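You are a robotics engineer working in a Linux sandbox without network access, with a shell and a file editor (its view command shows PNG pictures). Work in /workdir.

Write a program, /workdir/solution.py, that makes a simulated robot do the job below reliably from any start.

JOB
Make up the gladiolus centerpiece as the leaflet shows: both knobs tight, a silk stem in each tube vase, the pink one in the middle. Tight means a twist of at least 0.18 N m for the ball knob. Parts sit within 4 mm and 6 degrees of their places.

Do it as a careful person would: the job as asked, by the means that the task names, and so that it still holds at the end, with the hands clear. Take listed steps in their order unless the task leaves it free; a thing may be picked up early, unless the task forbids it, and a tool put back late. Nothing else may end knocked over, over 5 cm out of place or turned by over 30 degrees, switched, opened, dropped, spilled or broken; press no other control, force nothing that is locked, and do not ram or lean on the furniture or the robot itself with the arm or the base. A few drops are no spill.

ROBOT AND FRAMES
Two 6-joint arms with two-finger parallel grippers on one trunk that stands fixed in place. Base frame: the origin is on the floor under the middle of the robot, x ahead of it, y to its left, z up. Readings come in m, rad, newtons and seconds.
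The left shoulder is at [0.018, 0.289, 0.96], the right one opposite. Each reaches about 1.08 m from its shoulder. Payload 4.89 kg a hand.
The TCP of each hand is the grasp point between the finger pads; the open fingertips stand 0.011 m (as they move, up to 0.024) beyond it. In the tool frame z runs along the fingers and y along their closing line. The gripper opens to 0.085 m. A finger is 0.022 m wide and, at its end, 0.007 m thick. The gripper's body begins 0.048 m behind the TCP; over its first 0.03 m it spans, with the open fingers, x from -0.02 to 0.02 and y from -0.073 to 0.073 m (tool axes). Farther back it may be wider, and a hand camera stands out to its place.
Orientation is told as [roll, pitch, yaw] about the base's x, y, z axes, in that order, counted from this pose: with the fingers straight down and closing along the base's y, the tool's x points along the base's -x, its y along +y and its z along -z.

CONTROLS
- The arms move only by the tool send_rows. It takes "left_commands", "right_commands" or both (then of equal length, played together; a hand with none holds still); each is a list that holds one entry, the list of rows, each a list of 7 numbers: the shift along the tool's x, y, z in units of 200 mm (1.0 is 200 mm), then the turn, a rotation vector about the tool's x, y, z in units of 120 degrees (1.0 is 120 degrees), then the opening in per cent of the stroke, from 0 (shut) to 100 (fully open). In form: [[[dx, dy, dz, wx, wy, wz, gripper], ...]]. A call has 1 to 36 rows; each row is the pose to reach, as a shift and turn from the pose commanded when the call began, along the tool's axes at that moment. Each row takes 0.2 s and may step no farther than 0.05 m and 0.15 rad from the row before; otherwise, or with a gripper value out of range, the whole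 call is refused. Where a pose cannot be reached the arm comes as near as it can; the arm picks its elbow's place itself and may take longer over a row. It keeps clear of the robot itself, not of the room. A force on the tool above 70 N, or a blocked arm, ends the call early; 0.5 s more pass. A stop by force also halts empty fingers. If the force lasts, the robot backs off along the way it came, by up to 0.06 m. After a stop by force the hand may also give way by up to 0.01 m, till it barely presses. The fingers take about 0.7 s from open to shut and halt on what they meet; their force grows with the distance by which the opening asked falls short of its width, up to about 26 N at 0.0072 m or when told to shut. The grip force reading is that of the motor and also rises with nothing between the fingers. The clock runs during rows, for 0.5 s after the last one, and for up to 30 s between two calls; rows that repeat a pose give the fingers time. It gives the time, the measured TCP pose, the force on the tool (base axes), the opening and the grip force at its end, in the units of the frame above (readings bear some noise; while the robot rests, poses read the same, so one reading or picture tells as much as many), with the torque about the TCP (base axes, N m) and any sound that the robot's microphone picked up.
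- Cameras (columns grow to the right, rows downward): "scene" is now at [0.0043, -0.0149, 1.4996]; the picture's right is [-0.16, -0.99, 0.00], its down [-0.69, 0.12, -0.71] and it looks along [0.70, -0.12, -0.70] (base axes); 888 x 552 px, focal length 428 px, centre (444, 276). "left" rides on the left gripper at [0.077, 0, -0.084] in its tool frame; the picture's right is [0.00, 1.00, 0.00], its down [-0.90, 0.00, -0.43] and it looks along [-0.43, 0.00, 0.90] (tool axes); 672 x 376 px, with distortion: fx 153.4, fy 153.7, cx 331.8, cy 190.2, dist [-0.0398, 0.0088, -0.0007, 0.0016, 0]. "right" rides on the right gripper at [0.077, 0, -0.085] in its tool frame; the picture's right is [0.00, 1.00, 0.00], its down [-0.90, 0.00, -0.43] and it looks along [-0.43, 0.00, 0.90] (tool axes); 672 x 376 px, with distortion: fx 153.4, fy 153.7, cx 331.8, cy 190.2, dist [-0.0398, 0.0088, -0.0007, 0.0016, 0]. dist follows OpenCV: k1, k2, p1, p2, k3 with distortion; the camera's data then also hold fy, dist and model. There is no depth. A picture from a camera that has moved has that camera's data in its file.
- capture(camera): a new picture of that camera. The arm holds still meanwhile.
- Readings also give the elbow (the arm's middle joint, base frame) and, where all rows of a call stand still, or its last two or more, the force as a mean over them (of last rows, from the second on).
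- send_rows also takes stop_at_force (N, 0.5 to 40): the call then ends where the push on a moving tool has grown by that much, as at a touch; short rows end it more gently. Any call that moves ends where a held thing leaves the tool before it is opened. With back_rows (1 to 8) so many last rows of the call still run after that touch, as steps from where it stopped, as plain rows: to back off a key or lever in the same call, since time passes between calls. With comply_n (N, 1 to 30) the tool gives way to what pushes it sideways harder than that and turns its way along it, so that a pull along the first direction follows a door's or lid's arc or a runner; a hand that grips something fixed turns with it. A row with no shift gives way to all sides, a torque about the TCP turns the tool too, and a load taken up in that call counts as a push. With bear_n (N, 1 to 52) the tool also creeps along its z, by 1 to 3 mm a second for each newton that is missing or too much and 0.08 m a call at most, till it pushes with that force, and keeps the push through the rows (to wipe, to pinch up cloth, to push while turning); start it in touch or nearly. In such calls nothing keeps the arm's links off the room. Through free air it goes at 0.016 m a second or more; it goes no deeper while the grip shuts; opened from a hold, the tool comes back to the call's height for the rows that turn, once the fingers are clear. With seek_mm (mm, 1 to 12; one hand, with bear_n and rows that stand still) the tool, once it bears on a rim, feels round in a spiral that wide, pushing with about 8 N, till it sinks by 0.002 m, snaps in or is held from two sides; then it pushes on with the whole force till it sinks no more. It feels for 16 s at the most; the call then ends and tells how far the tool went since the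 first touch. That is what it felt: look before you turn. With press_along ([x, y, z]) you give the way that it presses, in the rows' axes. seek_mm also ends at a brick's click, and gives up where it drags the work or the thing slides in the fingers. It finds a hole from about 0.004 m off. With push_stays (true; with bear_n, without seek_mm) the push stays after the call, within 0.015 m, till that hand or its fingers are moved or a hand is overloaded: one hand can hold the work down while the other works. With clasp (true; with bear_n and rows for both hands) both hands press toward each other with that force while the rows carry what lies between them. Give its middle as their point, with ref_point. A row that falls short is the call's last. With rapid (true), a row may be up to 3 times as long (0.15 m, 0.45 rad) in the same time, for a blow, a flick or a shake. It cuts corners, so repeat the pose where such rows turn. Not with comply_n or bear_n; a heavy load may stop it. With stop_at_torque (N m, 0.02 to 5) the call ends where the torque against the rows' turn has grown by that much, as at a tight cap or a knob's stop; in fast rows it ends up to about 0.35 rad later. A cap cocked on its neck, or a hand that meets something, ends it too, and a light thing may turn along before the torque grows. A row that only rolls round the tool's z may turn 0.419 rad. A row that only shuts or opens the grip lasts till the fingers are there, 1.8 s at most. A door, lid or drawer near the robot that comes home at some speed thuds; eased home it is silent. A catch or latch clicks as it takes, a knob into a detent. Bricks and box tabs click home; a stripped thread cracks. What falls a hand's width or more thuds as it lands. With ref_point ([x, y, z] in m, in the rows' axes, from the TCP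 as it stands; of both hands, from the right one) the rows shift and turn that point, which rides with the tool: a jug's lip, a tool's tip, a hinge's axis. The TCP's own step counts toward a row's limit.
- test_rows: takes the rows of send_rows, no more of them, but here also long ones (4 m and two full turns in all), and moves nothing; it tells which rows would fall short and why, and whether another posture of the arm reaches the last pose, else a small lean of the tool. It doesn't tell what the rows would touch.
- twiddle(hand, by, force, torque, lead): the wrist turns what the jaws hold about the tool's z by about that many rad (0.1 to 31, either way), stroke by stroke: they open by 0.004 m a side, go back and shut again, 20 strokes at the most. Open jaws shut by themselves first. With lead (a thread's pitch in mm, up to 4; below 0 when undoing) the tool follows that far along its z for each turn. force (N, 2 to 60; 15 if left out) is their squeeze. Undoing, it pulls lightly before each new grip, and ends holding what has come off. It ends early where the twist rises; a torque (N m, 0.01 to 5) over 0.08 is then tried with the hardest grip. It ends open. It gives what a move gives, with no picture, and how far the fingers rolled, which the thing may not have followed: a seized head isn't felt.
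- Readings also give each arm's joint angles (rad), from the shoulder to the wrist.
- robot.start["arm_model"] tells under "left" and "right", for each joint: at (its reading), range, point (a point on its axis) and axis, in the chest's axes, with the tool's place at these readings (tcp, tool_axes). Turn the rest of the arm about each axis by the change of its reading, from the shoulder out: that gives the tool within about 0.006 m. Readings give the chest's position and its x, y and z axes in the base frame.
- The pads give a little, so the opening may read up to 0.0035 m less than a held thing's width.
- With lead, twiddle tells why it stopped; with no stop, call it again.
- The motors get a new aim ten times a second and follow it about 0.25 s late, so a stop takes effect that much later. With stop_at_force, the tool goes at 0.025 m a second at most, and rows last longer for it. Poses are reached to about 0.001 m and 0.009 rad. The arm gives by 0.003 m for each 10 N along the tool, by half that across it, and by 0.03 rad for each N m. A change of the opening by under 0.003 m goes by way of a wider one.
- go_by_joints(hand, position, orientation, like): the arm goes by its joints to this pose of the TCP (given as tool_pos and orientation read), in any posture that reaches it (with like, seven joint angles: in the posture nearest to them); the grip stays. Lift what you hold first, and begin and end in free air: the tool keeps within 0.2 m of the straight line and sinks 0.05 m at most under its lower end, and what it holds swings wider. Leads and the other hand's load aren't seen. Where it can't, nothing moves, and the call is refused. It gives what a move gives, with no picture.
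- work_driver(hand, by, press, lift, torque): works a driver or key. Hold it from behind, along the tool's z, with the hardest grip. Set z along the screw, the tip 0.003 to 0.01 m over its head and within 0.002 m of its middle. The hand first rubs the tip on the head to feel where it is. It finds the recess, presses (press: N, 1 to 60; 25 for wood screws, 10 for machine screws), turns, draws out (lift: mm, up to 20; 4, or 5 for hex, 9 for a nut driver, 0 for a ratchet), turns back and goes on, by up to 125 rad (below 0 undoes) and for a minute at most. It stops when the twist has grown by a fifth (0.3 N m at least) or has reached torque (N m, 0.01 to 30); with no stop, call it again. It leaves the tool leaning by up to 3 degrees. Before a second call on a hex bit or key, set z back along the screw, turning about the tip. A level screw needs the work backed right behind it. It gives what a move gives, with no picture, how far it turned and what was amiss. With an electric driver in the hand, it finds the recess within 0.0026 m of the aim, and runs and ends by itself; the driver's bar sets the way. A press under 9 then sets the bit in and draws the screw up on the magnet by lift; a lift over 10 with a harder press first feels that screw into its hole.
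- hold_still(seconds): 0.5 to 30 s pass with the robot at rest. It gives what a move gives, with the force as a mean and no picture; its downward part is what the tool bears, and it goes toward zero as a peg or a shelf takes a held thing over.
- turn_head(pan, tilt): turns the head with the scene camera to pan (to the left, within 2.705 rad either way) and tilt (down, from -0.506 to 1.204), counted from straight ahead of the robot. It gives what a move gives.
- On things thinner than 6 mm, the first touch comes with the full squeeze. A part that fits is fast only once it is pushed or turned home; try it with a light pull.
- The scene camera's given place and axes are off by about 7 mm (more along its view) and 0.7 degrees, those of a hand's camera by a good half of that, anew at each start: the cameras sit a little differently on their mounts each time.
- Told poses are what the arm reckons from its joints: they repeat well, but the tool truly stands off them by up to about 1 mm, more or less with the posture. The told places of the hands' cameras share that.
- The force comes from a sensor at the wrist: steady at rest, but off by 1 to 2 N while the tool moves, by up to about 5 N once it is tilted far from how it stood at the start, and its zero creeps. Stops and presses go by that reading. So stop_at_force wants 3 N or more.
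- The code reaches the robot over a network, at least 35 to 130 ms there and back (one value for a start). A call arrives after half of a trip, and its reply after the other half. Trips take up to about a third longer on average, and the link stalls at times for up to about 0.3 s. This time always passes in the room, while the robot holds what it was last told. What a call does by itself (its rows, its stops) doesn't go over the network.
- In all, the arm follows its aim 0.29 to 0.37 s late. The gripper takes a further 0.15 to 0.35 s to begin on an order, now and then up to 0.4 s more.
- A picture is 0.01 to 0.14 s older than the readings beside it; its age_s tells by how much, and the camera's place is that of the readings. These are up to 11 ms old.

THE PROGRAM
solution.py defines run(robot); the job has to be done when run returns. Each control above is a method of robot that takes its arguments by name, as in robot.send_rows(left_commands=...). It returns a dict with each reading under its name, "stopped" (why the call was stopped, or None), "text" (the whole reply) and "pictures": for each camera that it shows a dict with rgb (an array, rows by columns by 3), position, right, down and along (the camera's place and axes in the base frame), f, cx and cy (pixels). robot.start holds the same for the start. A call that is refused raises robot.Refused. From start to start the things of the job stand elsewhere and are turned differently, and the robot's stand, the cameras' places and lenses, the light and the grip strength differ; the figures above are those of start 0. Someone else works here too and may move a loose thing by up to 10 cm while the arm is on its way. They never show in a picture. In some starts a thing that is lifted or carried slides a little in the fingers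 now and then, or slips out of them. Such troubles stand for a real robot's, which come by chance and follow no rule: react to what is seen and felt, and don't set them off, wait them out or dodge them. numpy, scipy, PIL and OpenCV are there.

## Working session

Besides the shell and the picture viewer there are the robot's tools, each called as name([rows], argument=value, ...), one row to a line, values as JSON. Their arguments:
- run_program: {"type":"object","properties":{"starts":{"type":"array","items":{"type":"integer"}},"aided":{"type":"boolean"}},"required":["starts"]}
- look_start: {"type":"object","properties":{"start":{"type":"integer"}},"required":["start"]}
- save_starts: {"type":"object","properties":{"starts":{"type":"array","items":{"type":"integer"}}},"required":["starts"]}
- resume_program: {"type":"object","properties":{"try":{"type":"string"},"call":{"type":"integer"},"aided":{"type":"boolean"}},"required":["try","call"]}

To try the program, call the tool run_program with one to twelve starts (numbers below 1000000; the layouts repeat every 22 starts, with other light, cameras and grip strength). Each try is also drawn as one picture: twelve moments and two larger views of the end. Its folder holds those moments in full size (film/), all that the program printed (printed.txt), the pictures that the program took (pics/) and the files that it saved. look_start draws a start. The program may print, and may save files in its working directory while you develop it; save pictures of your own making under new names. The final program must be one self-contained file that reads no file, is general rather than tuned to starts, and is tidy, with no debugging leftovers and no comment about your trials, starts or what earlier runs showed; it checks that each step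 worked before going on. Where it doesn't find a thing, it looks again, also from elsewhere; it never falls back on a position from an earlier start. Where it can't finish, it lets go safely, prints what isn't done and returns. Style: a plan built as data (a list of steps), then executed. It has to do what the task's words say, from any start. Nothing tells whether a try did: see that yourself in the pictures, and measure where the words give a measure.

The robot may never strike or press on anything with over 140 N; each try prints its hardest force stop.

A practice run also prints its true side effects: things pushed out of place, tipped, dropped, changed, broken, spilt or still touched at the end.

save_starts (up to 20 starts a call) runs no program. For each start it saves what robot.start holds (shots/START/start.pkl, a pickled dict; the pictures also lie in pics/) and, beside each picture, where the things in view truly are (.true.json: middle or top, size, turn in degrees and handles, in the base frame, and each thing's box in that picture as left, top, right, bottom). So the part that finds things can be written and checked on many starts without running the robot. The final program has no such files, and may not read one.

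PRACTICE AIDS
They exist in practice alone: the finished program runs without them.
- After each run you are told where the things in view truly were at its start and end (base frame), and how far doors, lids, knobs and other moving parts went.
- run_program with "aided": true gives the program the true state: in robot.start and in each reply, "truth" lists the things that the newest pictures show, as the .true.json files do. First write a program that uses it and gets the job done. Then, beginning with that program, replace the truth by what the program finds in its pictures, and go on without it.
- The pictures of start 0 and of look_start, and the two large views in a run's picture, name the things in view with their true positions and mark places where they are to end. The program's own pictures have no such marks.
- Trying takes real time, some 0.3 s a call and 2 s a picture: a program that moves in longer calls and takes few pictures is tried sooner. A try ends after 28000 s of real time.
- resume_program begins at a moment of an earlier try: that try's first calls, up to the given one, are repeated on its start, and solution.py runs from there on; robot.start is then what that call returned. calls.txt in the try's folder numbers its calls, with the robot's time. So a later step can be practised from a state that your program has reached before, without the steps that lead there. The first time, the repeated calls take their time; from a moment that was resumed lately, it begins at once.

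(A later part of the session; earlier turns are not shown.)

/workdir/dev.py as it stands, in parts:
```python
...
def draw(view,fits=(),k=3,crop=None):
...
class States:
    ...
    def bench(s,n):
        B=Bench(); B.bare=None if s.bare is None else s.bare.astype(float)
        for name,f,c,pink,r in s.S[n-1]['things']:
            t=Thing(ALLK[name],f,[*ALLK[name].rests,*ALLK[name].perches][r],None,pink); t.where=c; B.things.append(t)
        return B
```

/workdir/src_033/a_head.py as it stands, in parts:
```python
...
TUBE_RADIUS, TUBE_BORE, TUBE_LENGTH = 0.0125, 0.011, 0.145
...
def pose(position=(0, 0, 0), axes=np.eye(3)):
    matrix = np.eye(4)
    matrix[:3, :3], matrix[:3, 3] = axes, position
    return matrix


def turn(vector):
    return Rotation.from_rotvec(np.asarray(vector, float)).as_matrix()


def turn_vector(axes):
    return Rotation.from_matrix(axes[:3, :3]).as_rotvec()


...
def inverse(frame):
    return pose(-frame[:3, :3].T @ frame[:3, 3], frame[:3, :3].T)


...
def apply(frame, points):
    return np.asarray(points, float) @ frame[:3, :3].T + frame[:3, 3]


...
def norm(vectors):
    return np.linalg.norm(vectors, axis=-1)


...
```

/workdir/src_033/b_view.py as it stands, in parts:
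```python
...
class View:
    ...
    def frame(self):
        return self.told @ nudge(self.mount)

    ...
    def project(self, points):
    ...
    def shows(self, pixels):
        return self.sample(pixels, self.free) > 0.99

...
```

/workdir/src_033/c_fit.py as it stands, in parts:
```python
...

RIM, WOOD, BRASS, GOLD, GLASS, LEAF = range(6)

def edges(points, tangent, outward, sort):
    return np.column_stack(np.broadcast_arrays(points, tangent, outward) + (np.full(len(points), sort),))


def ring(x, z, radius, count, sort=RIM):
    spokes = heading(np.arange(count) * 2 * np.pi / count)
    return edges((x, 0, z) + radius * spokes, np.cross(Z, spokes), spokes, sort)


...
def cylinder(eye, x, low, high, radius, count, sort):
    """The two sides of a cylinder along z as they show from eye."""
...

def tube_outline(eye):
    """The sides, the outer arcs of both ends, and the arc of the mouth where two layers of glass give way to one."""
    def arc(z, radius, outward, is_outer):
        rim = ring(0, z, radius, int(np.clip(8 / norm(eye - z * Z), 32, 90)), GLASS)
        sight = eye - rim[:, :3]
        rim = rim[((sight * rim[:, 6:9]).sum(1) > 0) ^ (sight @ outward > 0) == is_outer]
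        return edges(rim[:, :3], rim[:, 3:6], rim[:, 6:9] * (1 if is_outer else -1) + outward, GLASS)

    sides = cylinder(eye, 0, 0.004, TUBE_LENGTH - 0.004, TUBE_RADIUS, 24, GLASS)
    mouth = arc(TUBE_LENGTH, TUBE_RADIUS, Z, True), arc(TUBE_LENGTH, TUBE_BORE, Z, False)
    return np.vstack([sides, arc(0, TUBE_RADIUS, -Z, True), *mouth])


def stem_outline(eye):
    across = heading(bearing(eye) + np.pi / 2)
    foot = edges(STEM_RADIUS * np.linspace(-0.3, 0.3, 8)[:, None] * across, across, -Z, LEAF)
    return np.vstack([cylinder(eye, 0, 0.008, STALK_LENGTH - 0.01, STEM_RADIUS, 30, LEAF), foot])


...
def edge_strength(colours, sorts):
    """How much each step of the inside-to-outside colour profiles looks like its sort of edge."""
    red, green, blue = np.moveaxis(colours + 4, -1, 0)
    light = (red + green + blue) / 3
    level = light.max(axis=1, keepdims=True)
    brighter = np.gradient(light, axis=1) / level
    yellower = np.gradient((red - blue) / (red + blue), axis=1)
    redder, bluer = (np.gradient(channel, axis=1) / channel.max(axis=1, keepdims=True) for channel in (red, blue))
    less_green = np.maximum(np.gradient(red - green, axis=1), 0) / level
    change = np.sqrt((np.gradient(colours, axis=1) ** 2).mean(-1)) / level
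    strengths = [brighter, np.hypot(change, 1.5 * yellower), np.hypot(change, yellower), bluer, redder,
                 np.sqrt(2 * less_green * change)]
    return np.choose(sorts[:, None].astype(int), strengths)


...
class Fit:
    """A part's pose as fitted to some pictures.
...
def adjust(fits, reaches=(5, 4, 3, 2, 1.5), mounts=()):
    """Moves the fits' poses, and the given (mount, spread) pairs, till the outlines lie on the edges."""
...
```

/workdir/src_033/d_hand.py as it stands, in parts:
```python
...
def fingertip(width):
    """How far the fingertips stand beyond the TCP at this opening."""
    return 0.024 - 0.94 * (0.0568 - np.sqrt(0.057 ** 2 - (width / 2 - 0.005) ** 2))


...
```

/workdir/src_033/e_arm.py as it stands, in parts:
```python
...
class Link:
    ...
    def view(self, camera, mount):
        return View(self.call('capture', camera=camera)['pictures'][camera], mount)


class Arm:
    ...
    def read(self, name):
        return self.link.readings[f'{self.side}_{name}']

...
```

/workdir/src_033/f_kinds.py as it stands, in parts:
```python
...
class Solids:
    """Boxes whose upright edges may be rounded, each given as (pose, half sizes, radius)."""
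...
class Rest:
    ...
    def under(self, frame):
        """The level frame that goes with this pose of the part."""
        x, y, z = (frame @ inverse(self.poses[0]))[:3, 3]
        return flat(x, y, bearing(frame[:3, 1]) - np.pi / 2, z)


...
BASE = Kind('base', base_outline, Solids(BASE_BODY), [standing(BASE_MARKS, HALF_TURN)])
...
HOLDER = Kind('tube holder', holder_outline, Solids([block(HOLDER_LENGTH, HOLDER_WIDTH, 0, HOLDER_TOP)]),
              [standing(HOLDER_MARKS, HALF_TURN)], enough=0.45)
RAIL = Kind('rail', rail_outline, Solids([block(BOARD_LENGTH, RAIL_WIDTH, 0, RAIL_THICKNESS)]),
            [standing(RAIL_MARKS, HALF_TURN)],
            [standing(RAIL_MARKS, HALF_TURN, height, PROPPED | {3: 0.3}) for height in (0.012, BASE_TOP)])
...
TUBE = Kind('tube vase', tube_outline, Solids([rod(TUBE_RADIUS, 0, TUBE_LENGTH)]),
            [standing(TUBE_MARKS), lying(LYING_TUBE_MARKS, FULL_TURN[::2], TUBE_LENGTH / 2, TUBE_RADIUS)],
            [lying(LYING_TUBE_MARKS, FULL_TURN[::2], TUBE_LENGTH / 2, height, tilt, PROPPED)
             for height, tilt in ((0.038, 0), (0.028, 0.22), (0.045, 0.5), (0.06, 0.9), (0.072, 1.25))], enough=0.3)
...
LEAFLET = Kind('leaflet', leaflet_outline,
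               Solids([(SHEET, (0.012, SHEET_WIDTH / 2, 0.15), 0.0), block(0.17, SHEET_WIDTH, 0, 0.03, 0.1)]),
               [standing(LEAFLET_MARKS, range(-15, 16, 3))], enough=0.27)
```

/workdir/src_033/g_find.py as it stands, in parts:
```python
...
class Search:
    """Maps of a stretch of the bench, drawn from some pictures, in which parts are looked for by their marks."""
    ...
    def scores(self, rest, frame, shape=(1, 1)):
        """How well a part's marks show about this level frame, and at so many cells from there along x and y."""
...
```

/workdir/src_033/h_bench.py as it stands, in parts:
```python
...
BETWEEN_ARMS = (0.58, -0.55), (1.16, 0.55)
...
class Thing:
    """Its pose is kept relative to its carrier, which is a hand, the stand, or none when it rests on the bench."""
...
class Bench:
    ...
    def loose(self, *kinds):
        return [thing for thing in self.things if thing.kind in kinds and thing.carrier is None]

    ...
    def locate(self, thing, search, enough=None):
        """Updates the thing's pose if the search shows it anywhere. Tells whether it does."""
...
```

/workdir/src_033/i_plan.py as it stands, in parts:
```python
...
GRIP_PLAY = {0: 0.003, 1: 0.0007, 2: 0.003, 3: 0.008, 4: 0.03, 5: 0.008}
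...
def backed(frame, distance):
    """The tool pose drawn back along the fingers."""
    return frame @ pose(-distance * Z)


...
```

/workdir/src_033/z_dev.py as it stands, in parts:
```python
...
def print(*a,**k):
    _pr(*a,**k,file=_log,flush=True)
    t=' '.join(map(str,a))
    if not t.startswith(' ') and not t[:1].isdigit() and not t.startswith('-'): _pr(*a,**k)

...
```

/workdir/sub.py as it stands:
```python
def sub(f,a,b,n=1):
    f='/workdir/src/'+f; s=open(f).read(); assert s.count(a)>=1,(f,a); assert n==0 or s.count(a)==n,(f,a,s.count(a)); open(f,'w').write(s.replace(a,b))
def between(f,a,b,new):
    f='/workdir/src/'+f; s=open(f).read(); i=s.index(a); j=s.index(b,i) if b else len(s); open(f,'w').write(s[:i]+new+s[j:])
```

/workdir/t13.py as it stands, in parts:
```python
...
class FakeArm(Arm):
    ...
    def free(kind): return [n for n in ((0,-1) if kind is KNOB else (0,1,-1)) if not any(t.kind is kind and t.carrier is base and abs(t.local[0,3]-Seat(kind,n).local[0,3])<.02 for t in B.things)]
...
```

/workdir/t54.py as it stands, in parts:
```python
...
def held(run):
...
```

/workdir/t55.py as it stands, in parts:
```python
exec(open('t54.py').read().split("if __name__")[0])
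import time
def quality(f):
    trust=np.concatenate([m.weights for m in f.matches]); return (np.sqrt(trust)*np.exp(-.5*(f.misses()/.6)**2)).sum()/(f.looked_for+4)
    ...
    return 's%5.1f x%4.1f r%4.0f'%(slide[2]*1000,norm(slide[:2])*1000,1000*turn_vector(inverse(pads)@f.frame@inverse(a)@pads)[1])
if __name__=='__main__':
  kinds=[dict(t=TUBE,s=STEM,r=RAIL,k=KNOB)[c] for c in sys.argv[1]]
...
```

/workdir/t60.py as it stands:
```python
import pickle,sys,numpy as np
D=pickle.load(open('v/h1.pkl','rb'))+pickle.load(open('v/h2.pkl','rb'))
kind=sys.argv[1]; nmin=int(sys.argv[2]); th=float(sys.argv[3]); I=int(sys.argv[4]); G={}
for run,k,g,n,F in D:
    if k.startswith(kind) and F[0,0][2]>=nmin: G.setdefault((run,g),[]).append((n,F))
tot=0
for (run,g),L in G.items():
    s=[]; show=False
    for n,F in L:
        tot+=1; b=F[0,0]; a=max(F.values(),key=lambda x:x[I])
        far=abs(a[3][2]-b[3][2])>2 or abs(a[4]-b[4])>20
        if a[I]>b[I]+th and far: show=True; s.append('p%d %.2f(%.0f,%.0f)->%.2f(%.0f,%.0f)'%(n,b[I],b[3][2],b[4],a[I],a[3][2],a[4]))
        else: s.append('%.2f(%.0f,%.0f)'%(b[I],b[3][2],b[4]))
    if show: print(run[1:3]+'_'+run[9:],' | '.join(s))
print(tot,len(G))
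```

View /workdir/v/a.png

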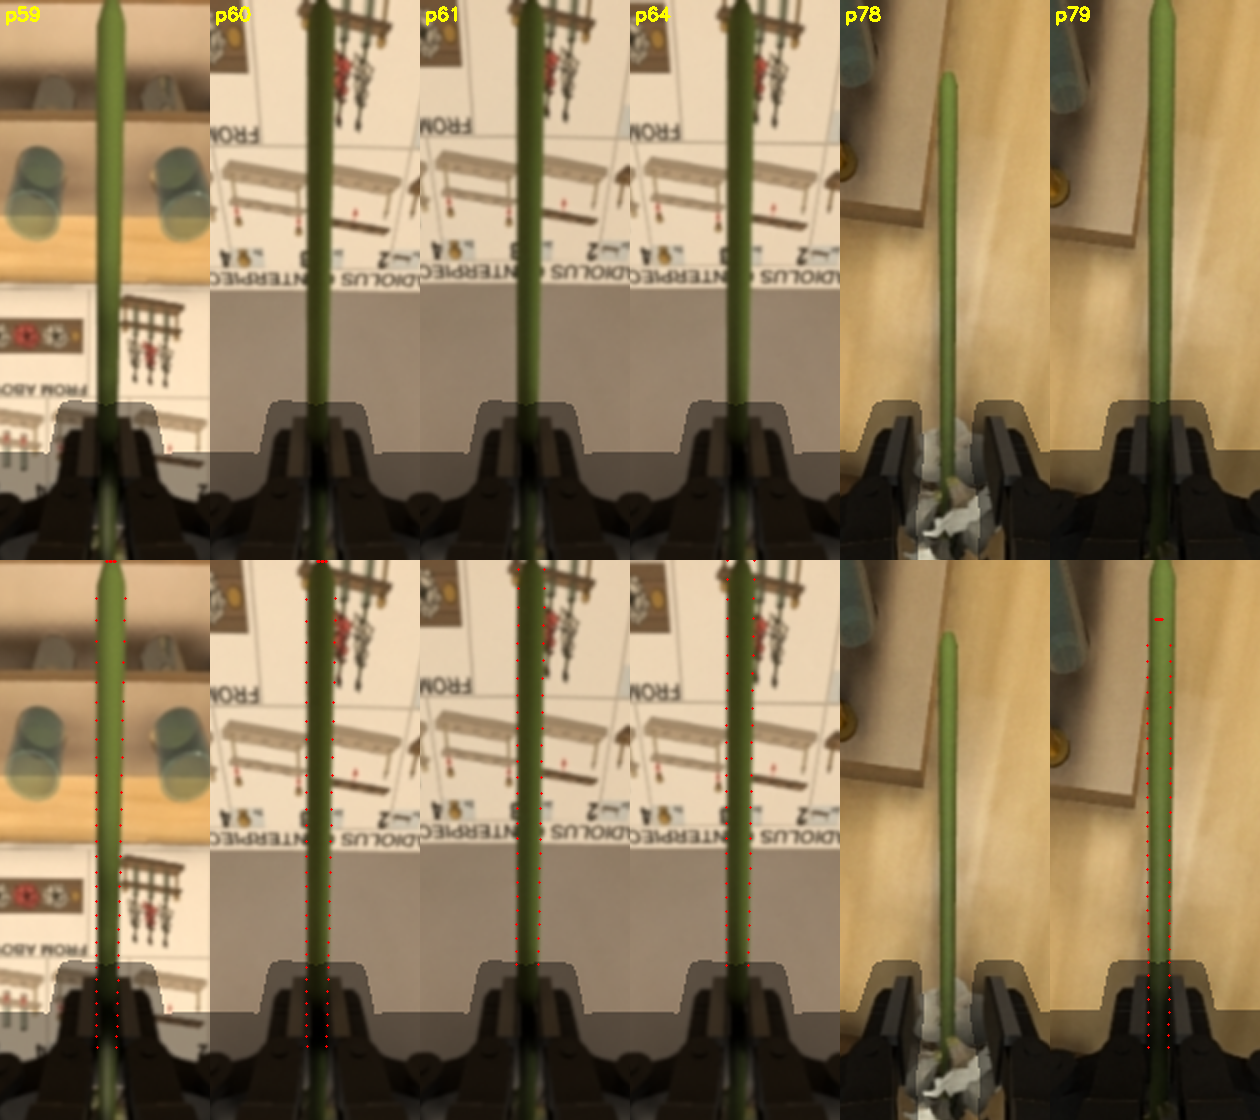

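```bash
cd /workdir && grep -h "in place.*tube" runs/033*/log.txt | grep -v "^ *[12][0-9][0-9][0-9].*n[23][0-9][0-9]" | sed -E 's/.*tube vase //; s/\[[^]]*\]//g' | awk '{print $1,$2,$3,$4,$6}' | sort -k2 | awk 'NR<=16 || NR%6==0' | paste - - -; grep -h "lower to 0.0\(96\|08\|31\)" runs/033*/log.txt | awk '{print $4,$5,substr($6,1,5)}' | sort | uniq -c
```

```text
None a0.00 n0 a0.00 a0.00	None a0.00 n0 a0.00 a0.00	None a0.00 n0 a0.00 a0.00
None a0.00 n0 a0.00 a0.00	None a0.00 n0 a0.00 a0.00	None a0.00 n0 a0.00 a0.00
None a0.00 n0 a0.00 a0.00	None a0.00 n0 a0.00 a0.00	None a0.00 n0 a0.00 a0.00
None a0.00 n0 a0.00 a0.00	None a0.00 n0 a0.00 a0.00	True a0.17 n8 a0.17 a0.50
True a0.23 n8 a0.23 a0.60	False a0.26 n71 a0.26 a0.24	None a0.30 n6 a0.30 a0.32
True a0.37 n6 a0.37 a0.64	True a0.43 n75 a0.36 a0.17	True a0.51 n71 a0.44 a0.30
True a0.57 n27 a0.54 a0.69	True a0.60 n69 a0.56 a0.11	True a0.64 n80 a0.44 a0.33
True a0.69 n57 a0.73 a0.72	True a0.72 n22 a0.75 a0.70	True a0.74 n33 a0.72 a0.80
True a0.76 n34 a0.76 a0.72	True a0.77 n41 a0.75 a0.78	True a0.79 n68 a0.75 a0.29
True a0.86 n24 a0.86 a0.86		
      1 0.008: True 0.008
      3 0.008: True 0.010
      8 0.008: True 0.011
      6 0.008: True 0.012
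      7 0.008: True 0.013
      1 0.008: True 0.014
      1 0.008: True 0.015
      3 0.008: True 0.016
      8 0.008: True 0.017
      4 0.008: True 0.018
      2 0.008: True 0.019
      1 0.008: True 0.021
      1 0.008: True 0.022
      5 0.008: True 0.025
     12 0.008: True 0.026
      3 0.008: True 0.027
      1 0.008: True 0.028
      9 0.008: True 0.033
      1 0.008: True 0.036
      1 0.008: True 0.038
      1 0.008: True 0.039
     11 0.031: False 0.030
     18 0.031: False 0.031
      1 0.031: True 0.033
      1 0.096: False 0.094
     10 0.096: False 0.095
     19 0.096: False 0.096
      5 0.096: True 0.110
      4 0.096: True 0.111
      6 0.096: True 0.112
      1 0.096: True 0.113
```

```bash
cd /workdir && cat > t64.py <<'E'
exec(open("t55.py").read().split("\nif __name__")[0])
import os
VAR=os.environ.get('VAR','B')
def edge_strength(colours, sorts):
    red, green, blue = np.moveaxis(colours + 4, -1, 0)
    redder=np.gradient(red,axis=1)/red.max(axis=1,keepdims=True)
    tint=ndimage.gaussian_filter1d(np.log(red/green),2,axis=1,order=1,mode='nearest')
    return redder*np.clip(tint/float(os.environ.get('T',.01)),0,1)
if __name__=='__main__':
  out=[]
  for run in sys.argv[2:]:
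    S,H=held(run)
    for n,k,g,first,local in H:
        if k is not TUBE: continue
        v=S.view(n); B=S.bench(n); others=Solids(p for t in B.things if t.where not in('left','right') for p in t.pieces)
        pads=backed(v.tool,.012-fingertip(v.width)); a0=v.tool@first
        def fit(fr): return adjust([Fit(k,fr,[v],GRIP_PLAY,others,pads)],(5,4,3,2,1.5))
        F={(s,a):fit(pads@pose(axes=turn(Y*a*.06))@inverse(pads)@v.tool@first@pose(-s*.006*Z)) for s in range(-1,6) for a in range(-2,3)}
        def d(f):
            sl=apply(inverse(f.frame),pads[:3,3])-apply(inverse(a0),pads[:3,3]); return sl*1000,1000*turn_vector(inverse(pads)@f.frame@inverse(a0)@pads)[1]
        out.append((run,k.name,g,n,{key:(quality(f),f.agreement,f.looked_for,*d(f)) for key,f in F.items()}))
  pickle.dump(out,open(sys.argv[1],'wb'))
E
time (python3 t64.py v/h1.pkl 032_start7 032_start11 032_start12 032_start13 030_start5 033_start{2,14,15,19,21}  &
python3 t64.py v/h2.pkl 032_start16 032_start17 032_start18 032_start20 030_start9 030_start10 033_start{0,1,3,4}; wait);  python3 t60.py tube 50 .07 1
```

```text
32_7 p63 0.44(1,12)->0.71(13,28) | p64 0.34(1,7)->0.57(13,6) | p65 0.35(2,4)->0.62(13,5) | p66 0.36(2,-6)->0.51(11,13)
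32_11 p123 0.55(0,10)->0.87(11,50) | p124 0.60(0,9)->0.88(11,25) | p125 0.43(2,13)->0.72(12,-17) | p126 0.31(1,11)->0.69(11,55) | p127 0.50(2,34)->0.92(12,64) | p128 0.61(2,34)->0.88(12,60) | p129 0.47(2,31)->0.75(12,67) | p130 0.41(0,-9)->0.76(12,73)
32_12 p52 0.48(0,3)->0.95(24,-16) | p53 0.34(1,31)->0.84(28,-8) | p54 0.25(0,7)->0.68(27,11) | p55 0.20(0,0)->0.69(27,-11)
32_12 0.93(-0,2) | 0.77(1,1) | 0.64(1,2) | p77 0.59(2,6)->0.67(2,38)
30_5 p54 0.75(-1,-12)->0.88(1,32) | 0.92(1,5) | 0.74(2,-8)
33_2 0.79(-1,-1) | 0.93(-1,-1) | 0.63(-1,8) | 0.69(-1,13) | 0.57(-1,-22) | p73 0.40(-1,20)->0.48(-2,104) | 0.54(-2,17) | 0.53(-1,-6) | p76 0.37(-1,-5)->0.49(-2,79)
33_15 p37 0.56(0,-15)->0.64(-2,-24) | 0.83(1,-0) | 0.62(-0,-6)
33_21 0.85(0,-6) | 0.59(-0,-8) | 0.69(0,-4) | p42 0.54(-0,-3)->0.66(-0,-123)
33_21 0.74(1,-3) | 0.71(0,-3) | p48 0.49(-0,-8)->0.58(11,-32) | 0.70(-0,-15)
32_16 0.80(0,0) | 0.78(4,-15) | p51 0.64(0,-2)->0.72(6,-29) | p52 0.56(0,-4)->0.72(6,-45)
32_17 0.89(2,-10) | 0.86(2,-8) | 0.79(1,3) | p47 0.72(-0,-23)->0.85(-1,-58)
32_20 0.51(1,-13) | p46 0.56(1,-4)->0.65(3,8) | 0.48(2,-12)
32_20 0.46(2,-5) | 0.65(2,-11) | 0.51(1,-10) | p72 0.17(1,9)->0.29(3,-59)
30_10 0.91(2,-5) | 0.92(2,4) | 0.82(2,-8) | 0.92(2,4) | 0.81(2,-8) | 0.92(2,4) | 0.82(2,-8) | 0.92(2,6) | 0.81(3,-5) | p78 0.29(1,-6)->0.49(-0,-101) | 0.92(2,5) | 0.81(2,-6) | 0.91(2,7) | 0.82(2,-3) | 0.92(2,6) | 0.80(2,-5) | 0.92(2,8) | 0.82(2,-5) | 0.89(2,4)
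33_3 0.90(1,-1) | p64 0.52(-0,-7)->0.62(11,-35) | 0.72(0,-6) | 0.71(0,-16) | 0.70(0,-23)
33_4 0.87(1,-9) | p52 0.61(1,1)->0.89(6,-31) | p53 0.63(1,2)->0.83(5,-41)
276 62
real	0m53.207s
user	1m36.001s
sys	0m0.240s
```

```bash
cd /workdir && python3 - <<'E'
from sub import *
sub('c_fit.py',"""    change = np.sqrt((np.gradient(colours, axis=1) ** 2).mean(-1)) / level
    strengths = [brighter, np.hypot(change, 1.5 * yellower), np.hypot(change, yellower), bluer, redder,
                 np.sqrt(2 * less_green * change)]
""","""    tint_ends = np.clip(100 * ndimage.gaussian_filter1d(np.log(red / green), 2, axis=1, order=1, mode='nearest'), 0, 1)
    change = np.sqrt((np.gradient(colours, axis=1) ** 2).mean(-1)) / level
    strengths = [brighter, np.hypot(change, 1.5 * yellower), np.hypot(change, yellower), bluer, redder * tint_ends,
                 np.sqrt(2 * less_green * change)]
""")
E
cat > t65.py <<'E'
exec(open('dev.py').read())
import sys,time,re
_bp=Bench.best_place; LK=[]
def bp(s,*a): r=_bp(s,*a); LK.append(r[0]); return r
Bench.best_place=bp
for run in sys.argv[1:]:
    S=States(run); V=[S.view(n) for n in range(1,10)]; B=S.bench(10); old=B.loose(TUBE); B.things=[t for t in B.things if t.kind in(BASE,RAIL,HOLDER,LEAFLET)]
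    near=Search(V,*BETWEEN_ARMS); out=[]
    for k in range(4):
        t=Thing(TUBE,pose(),TUBE.rests[0]); LK.clear()
        if not B.locate(t,near): out.append('none'); break
        B.things.append(t); out.append('%.2f(%.1f)'%(max(LK),1000*min(norm(o.middle-t.middle) for o in old)))
    log=open(S.dir+'/log.txt').read()
    print(run,*out,'| was',*[x for x in re.findall(r'best tube vase (\S+)',log) if x!='0.00'][:3],flush=True)
E
python3 t65.py 033_start{0,1,2,3,4,14,15,16,19,21} > v/c1.txt & python3 t65.py 032_start{7,11,12,13,17,18,20} 030_start{5,6,8,9,10} > v/c2.txt; wait; cat v/c1.txt v/c2.txt
```

```text
033_start0 0.70(0.1) 0.54(0.1) 0.57(0.1) none | was 0.75 0.58 0.61
033_start1 0.71(0.1) 0.69(0.1) 0.56(0.0) none | was 0.74 0.74 0.63
033_start2 0.62(0.1) 0.68(0.0) 0.54(0.1) none | was 0.74 0.67 0.62
033_start3 0.72(0.1) 0.64(0.1) 0.55(0.0) none | was 0.72 0.70 0.63
033_start4 0.64(0.2) 0.56(0.0) 0.56(0.1) none | was 0.72 0.63 0.59
033_start14 0.61(0.2) 0.59(0.1) 0.42(0.3) none | was 0.68 0.69 0.52
033_start15 0.46(1.3) 0.36(2.0) none | was 0.57 0.50 0.36
033_start16 0.62(0.1) 0.60(0.1) 0.55(0.2) 0.30(405.0) | was 0.71 0.68 0.69
033_start19 0.67(0.1) 0.71(0.1) 0.61(0.1) none | was 0.74 0.75 0.66
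033_start21 0.71(0.2) 0.54(1.0) 0.52(0.3) none | was 0.77 0.67 0.62
032_start7 0.68(0.3) 0.59(0.1) 0.52(0.0) none | was 0.76 0.67 0.63
032_start11 0.66(0.2) 0.69(0.1) 0.62(0.3) none | was 0.77 0.77 0.73
032_start12 0.63(0.2) 0.44(0.2) 0.49(0.1) none | was 0.72 0.62 0.59
032_start13 0.72(0.5) 0.61(0.1) 0.44(0.2) none | was 0.86 0.71 0.72
032_start17 0.73(0.2) 0.68(0.1) 0.57(0.1) none | was 0.83 0.78 0.69
032_start18 0.65(0.4) 0.69(0.0) 0.64(0.2) none | was 0.76 0.81 0.76
032_start20 0.38(0.2) 0.31(0.8) none | was 0.44 0.44 0.38
030_start5 0.68(0.1) 0.63(0.1) 0.64(0.1) none | was 0.76 0.73 0.72
030_start6 0.57(0.2) 0.59(0.2) 0.52(0.2) none | was 0.70 0.67 0.65
030_start8 0.66(0.3) 0.71(0.1) 0.66(0.0) none | was 0.80 0.78 0.76
030_start9 0.70(0.0) 0.64(0.0) 0.59(0.1) none | was 0.81 0.76 0.71
030_start10 0.68(0.3) 0.61(0.0) 0.56(0.2) none | was 0.82 0.74 0.72
```

```bash
cd /workdir && head -16 runs/033_start15/log.txt | cut -c1-150; cat > t66.py <<'E'
exec(open('dev.py').read())
import sys
S=States(sys.argv[1]); n0=int(sys.argv[2]); V=[S.view(n) for n in range(n0,n0+9)]; B=S.bench(n0+9); rows=[]
se=Search(V,*BETWEEN_ARMS)
for t in B.loose(TUBE):
    f=adjust([B.fit(t,V)]); print(np.round(t.frame[:3,3],3),'a%.2f'%f.agreement,'s%.2f'%se.scores(t.rest,t.rest.under(t.frame)).item()); ims=[]
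    for v,m in zip(V,f.matches):
        p=v.project(t.middle).astype(int); H,W=v.free.shape; h=45; x0,y0=np.clip(p[0]-h,0,W-2*h),np.clip(p[1]-h,0,H-2*h)
        im=draw(v,[f],k=2,crop=(x0,y0,x0+2*h,y0+2*h)); g=replace(f,matches=[m]); cv2.putText(im,'%.2f/%d'%(g.agreement,m.looked_for),(3,14),0,.45,(0,255,255),1); ims.append(im)
    rows.append(np.hstack(ims))
cv2.imwrite('v/a.png',np.vstack(rows))
E
python3 t66.py 033_start15 1
```

```text
   0.0 STEP find the parts call 0 cpu 0
   best base 0.31 ('(0.8012 -0.2771 0.7400 y25.8)', 0) 
   best rail 0.26 ('(0.8681 -0.0851 0.7396 y17.2)', 0) 
   best rail 0.00 None 
   best tube holder 0.29 ('(0.8579 0.0968 0.7398 y0.1)', 0) 
   joint [('base', 0.83), ('rail', 0.81), ('tube holder', 0.72)]
   joint [('base', 0.82), ('rail', 0.81), ('tube holder', 0.72)]
   joint [('base', 0.94), ('rail', 0.92), ('tube holder', 0.89)]
   mounts [ 1.6 -0.5  3.5 -2.   0.3  3.2] [-5.  -3.1  1.8 -7.3 -4.9  5.7] [  2.2  -3.1 -11.7   6.4   9.9 -12.3]
   best leaflet 0.32 ('(1.0327 -0.2060 0.7400 y-0.3)', 0) 
   best leaflet 0.00 None 
   best base 0.71 ('(0.8016 -0.2760 0.7397 y24.9)', 0) 
   best rail 0.65 ('(0.8670 -0.0868 0.7397 y16.3)', 0) 
   best tube holder 0.74 ('(0.8607 0.0954 0.7397 y0.0)', 0) 
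   best tube vase 0.57 ('(0.9576 0.0307 0.7400 y0.0)', 0) 
   best tube vase 0.50 ('(0.8685 0.0170 0.7400 y0.0)', 0) 
[0.958 0.031 0.74 ] a0.51 s0.86
[0.869 0.017 0.74 ] a0.46 s0.81
[ 0.648 -0.026  0.74 ] a0.39 s0.61
```

View /workdir/v/a.png

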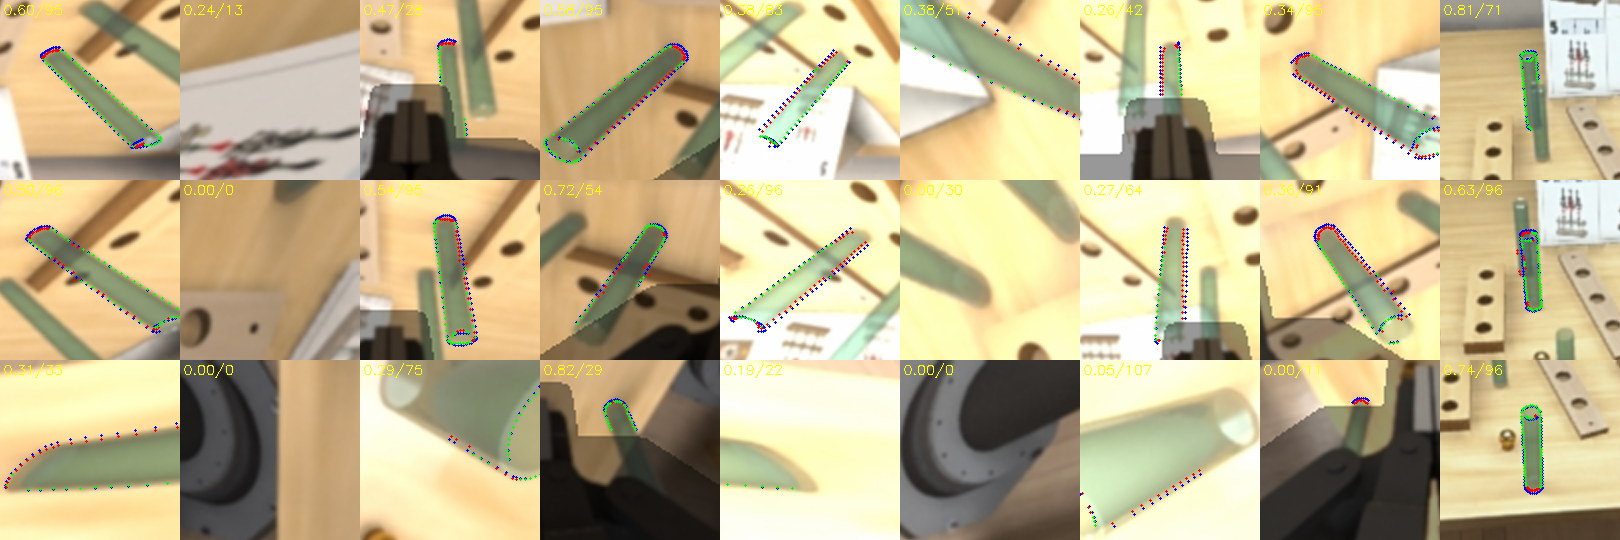

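```bash
cd /workdir && python3 - <<'E'
from sub import *
sub('c_fit.py',"""    strengths = [brighter, np.hypot(change, 1.5 * yellower), np.hypot(change, yellower), bluer, redder * tint_ends,
                 np.sqrt(2 * less_green * change)]
""","""    strengths = [brighter, np.hypot(change, 1.5 * yellower), np.hypot(change, yellower), bluer, redder,
                 redder * tint_ends, np.sqrt(2 * less_green * change)]
""")
sub('c_fit.py',"RIM, WOOD, BRASS, GOLD, GLASS, LEAF = range(6)","RIM, WOOD, BRASS, GOLD, GLASS, GLASS_END, LEAF = range(7)")
sub('c_fit.py',"32, 90)), GLASS)","32, 90)))")
sub('c_fit.py',"+ outward, GLASS)","+ outward, GLASS_END)")
s=open('t64.py').read(); i=s.index('def edge_strength'); j=s.index("if __name__"); open('t64.py','w').write(s[:i]+s[j:])
E
(python3 t64.py v/h1.pkl 032_start7 032_start11 032_start12 032_start13 030_start5 033_start{2,14,15,19,21}; python3 t65.py 033_start{0,2,14,15,16} > v/c1.txt ) &
python3 t64.py v/h2.pkl 032_start16 032_start17 032_start18 032_start20 030_start9 030_start10 033_start{0,1,3,4}; python3 t65.py 032_start{12,13,20} 030_start{6,8} > v/c2.txt; wait;  python3 t60.py tube 50 .11 1; cat v/c1.txt v/c2.txt
```

```text
32_7 p63 0.44(1,12)->0.71(13,28) | p64 0.34(1,7)->0.57(13,6) | p65 0.35(2,4)->0.62(13,5) | p66 0.36(2,-6)->0.51(11,13)
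32_11 p123 0.55(0,10)->0.87(11,50) | p124 0.60(0,9)->0.88(11,25) | p125 0.43(2,13)->0.72(12,-17) | p126 0.31(1,11)->0.69(11,55) | p127 0.50(2,34)->0.92(12,64) | p128 0.61(2,34)->0.88(12,60) | p129 0.47(2,31)->0.75(12,67) | p130 0.41(0,-9)->0.76(12,73)
32_12 p52 0.48(0,3)->0.95(24,-16) | p53 0.34(1,31)->0.84(28,-8) | p54 0.25(0,7)->0.68(27,11) | p55 0.20(0,0)->0.69(27,-11)
30_5 p54 0.75(-1,-12)->0.88(1,32) | 0.92(1,5) | 0.74(2,-8)
33_2 0.79(-1,-1) | 0.93(-1,-1) | 0.63(-1,8) | 0.69(-1,13) | 0.57(-1,-22) | 0.40(-1,20) | 0.54(-2,17) | 0.53(-1,-6) | p76 0.37(-1,-5)->0.49(-2,79)
33_21 0.85(0,-6) | 0.59(-0,-8) | 0.69(0,-4) | p42 0.54(-0,-3)->0.66(-0,-123)
32_16 0.80(0,0) | 0.78(4,-15) | 0.64(0,-2) | p52 0.56(0,-4)->0.72(6,-45)
32_17 0.89(2,-10) | 0.86(2,-8) | 0.79(1,3) | p47 0.72(-0,-23)->0.85(-1,-58)
32_20 0.46(2,-5) | 0.65(2,-11) | 0.51(1,-10) | p72 0.17(1,9)->0.29(3,-59)
30_10 0.91(2,-5) | 0.92(2,4) | 0.82(2,-8) | 0.92(2,4) | 0.81(2,-8) | 0.92(2,4) | 0.82(2,-8) | 0.92(2,6) | 0.81(3,-5) | p78 0.29(1,-6)->0.49(-0,-101) | 0.92(2,5) | 0.81(2,-6) | 0.91(2,7) | 0.82(2,-3) | 0.92(2,6) | 0.80(2,-5) | 0.92(2,8) | 0.82(2,-5) | 0.89(2,4)
33_4 0.87(1,-9) | p52 0.61(1,1)->0.89(6,-31) | p53 0.63(1,2)->0.83(5,-41)
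276 62
033_start0 0.69(0.1) 0.54(0.0) 0.56(0.0) none | was 0.75 0.58 0.61
033_start2 0.63(0.1) 0.68(0.0) 0.56(0.1) none | was 0.74 0.67 0.62
033_start14 0.61(0.1) 0.60(0.2) 0.46(0.0) none | was 0.68 0.69 0.52
033_start15 0.51(0.8) 0.44(0.2) none | was 0.57 0.50 0.36
033_start16 0.63(0.1) 0.63(0.0) 0.60(0.2) 0.31(405.4) | was 0.71 0.68 0.69
032_start12 0.63(0.3) 0.51(0.1) 0.46(0.0) none | was 0.72 0.62 0.59
032_start13 0.72(0.6) 0.62(0.0) 0.56(0.2) 0.32(418.8) | was 0.86 0.71 0.72
032_start20 0.39(0.1) 0.40(0.2) none | was 0.44 0.44 0.38
030_start6 0.56(0.0) 0.62(0.2) 0.54(0.1) none | was 0.70 0.67 0.65
030_start8 0.66(0.2) 0.70(0.2) 0.66(0.0) none | was 0.80 0.78 0.76  File "/workdir/t64.py", line 4
    if __name__")[0])
               ^
SyntaxError: unterminated string literal (detected at line 4)
  File "/workdir/t64.py", line 4
    if __name__")[0])
               ^
SyntaxError: unterminated string literal (detected at line 4)
```

```bash
cd /workdir && python3 - <<'E'
s=open('t64.py').read(); j=s.index("if __name__==");
open('t64.py','w').write('exec(open("t55.py").read().split("\\nif __name__")[0])\n'+s[j:])
E
cat > t67.py <<'E'
exec(open('dev.py').read())
import sys
ims=[]
for run in sys.argv[1:]:
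    S=States(run); V=[S.view(n) for n in range(1,9)]; B=S.bench(10); c=[]
    for t in B.loose(TUBE):
        for v in V:
            p=v.project(t.frame[:3,3]); d=norm(v.eye-t.frame[:3,3])
            if 40<p[0]<630 and 30<p[1]<250 and v.shows(p[None])[0]: c.append((d,v,t,p))
    for d,v,t,p in sorted(c,key=lambda x:x[0])[:4]:
        f=adjust([B.fit(t,V)]); x0,y0=p.astype(int)-20; a=draw(v,k=6,crop=(x0,y0,x0+40,y0+40)); b=draw(v,[f],k=6,crop=(x0,y0,x0+40,y0+40))
        if a.shape==(240,240,3): ims.append(np.vstack([a,b]))
ims=ims[:12]; cv2.imwrite('v/a.png',np.vstack([np.hstack(ims[:6]),np.hstack(ims[6:12])]))
E
python3 t67.py 033_start1 033_start3 033_start19 033_start4
```

```text
(no output)
```

View /workdir/v/a.png

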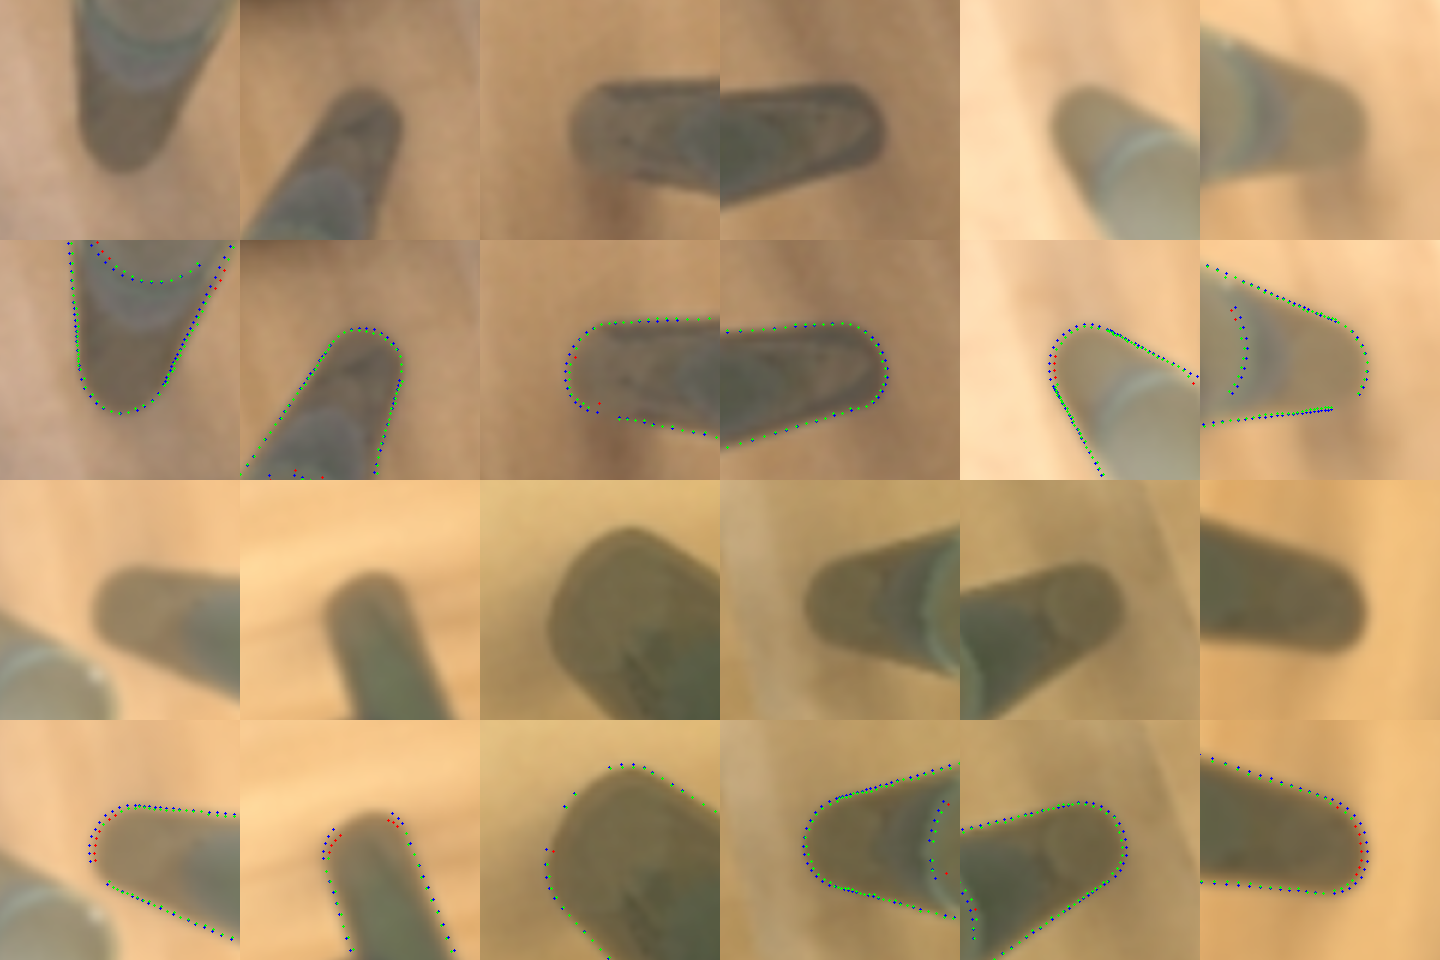

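```bash
cd /workdir && python3 - <<'E'
from sub import *
between('c_fit.py',"def tube_outline","def stem_outline",'''def tube_outline(eye):
    """The sides, the outer arcs of both ends, and the arc of the mouth where two layers of glass give way to one."""
    def arc(z, radius, outward, is_outer):
        distance = norm(eye - z * Z)
        rim = ring(0, z, radius, int(np.clip(8 / distance, 32, 90)))
        sight = eye - rim[:, :3]
        rim = rim[((sight * rim[:, 6:9]).sum(1) > 0) ^ (sight @ outward > 0) == is_outer]
        sort = CLOSE_GLASS if z > 0 and distance < 0.135 else GLASS
        return edges(rim[:, :3], rim[:, 3:6], rim[:, 6:9] * (1 if is_outer else -1) + outward, sort)

    sides = cylinder(eye, 0, 0.004, TUBE_LENGTH - 0.004, TUBE_RADIUS, 24, GLASS)
    mouth = arc(TUBE_LENGTH, TUBE_RADIUS, Z, True), arc(TUBE_LENGTH, TUBE_BORE, Z, False)
    return np.vstack([sides, arc(0, TUBE_RADIUS, -Z, True), *mouth])


''')
sub('c_fit.py',"GLASS_END","CLOSE_GLASS")
E
(python3 t64.py v/h1.pkl 032_start7 032_start11 032_start12 032_start13 030_start5 033_start{2,14,15,19,21}; python3 t65.py 033_start{0,2,14,15,16} > v/c1.txt ) &
python3 t64.py v/h2.pkl 032_start16 032_start17 032_start18 032_start20 030_start9 030_start10 033_start{0,1,3,4}; python3 t65.py 032_start{12,13,20} 030_start{6,8} > v/c2.txt; wait;  python3 t60.py tube 50 .11 1; cat v/c1.txt v/c2.txt
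```

```text
32_7 p63 0.44(1,11)->0.70(12,11) | p64 0.35(1,7)->0.57(13,7) | p65 0.34(2,5)->0.64(13,4) | p66 0.37(2,-6)->0.53(11,14)
32_11 p123 0.53(1,10)->0.87(11,30) | p124 0.58(0,8)->0.90(11,27) | p125 0.42(2,17)->0.72(10,3) | p126 0.31(1,10)->0.74(11,80) | p127 0.48(2,35)->0.90(11,65) | p128 0.61(2,34)->0.87(12,62) | p129 0.47(2,32)->0.73(12,68) | p130 0.41(0,-10)->0.78(12,73)
32_12 p52 0.48(0,7)->0.95(22,-24) | p53 0.36(0,16)->0.85(28,-8) | p54 0.24(0,12)->0.69(27,-11) | p55 0.23(0,7)->0.68(27,-6)
30_5 p54 0.70(-2,21)->0.85(1,50) | 0.91(-1,-15) | 0.74(2,-6)
33_2 0.79(-1,0) | 0.93(-1,0) | 0.62(-1,9) | 0.69(-1,13) | 0.60(-2,-8) | p73 0.38(-3,30)->0.54(-2,84) | 0.55(-2,19) | 0.47(-2,21) | 0.39(-1,8)
32_16 0.80(0,2) | 0.77(4,-14) | p51 0.62(0,4)->0.74(6,-22) | p52 0.56(0,-4)->0.70(6,-46)
32_17 0.90(1,-9) | 0.85(2,-7) | 0.65(0,32) | p47 0.74(-0,-21)->0.86(-1,-52)
30_10 0.90(1,1) | 0.92(2,4) | 0.90(2,-5) | 0.92(2,5) | 0.90(2,-6) | 0.92(2,4) | 0.89(2,-5) | 0.92(2,6) | 0.90(2,-4) | p78 0.32(1,-7)->0.47(3,-112) | 0.92(2,6) | 0.90(2,-4) | 0.91(2,6) | 0.90(2,-2) | 0.92(2,7) | 0.91(2,-3) | 0.92(2,8) | 0.90(2,-3) | 0.89(2,7)
33_4 0.87(1,-9) | p52 0.62(1,0)->0.91(6,-30) | p53 0.64(1,4)->0.84(5,-39)
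275 62
033_start0 0.76(0.0) 0.57(0.0) 0.61(0.0) none | was 0.75 0.58 0.61
033_start2 0.67(0.0) 0.74(0.0) 0.64(0.1) none | was 0.74 0.67 0.62
033_start14 0.68(0.1) 0.69(0.1) 0.52(0.0) none | was 0.68 0.69 0.52
033_start15 0.57(0.1) 0.49(0.0) 0.36(0.0) none | was 0.57 0.50 0.36
033_start16 0.71(0.1) 0.69(0.0) 0.68(0.1) none | was 0.71 0.68 0.69
032_start12 0.70(0.1) 0.54(0.0) 0.56(0.0) 0.32(438.6) | was 0.72 0.62 0.59
032_start13 0.79(0.4) 0.66(0.0) 0.66(0.2) none | was 0.86 0.71 0.72
032_start20 0.42(0.0) 0.43(0.1) 0.34(1.0) none | was 0.44 0.44 0.38
030_start6 0.61(0.0) 0.65(0.1) 0.60(0.1) none | was 0.70 0.67 0.65
030_start8 0.71(0.1) 0.76(0.2) 0.70(0.0) 0.36(405.4) | was 0.80 0.78 0.76
```

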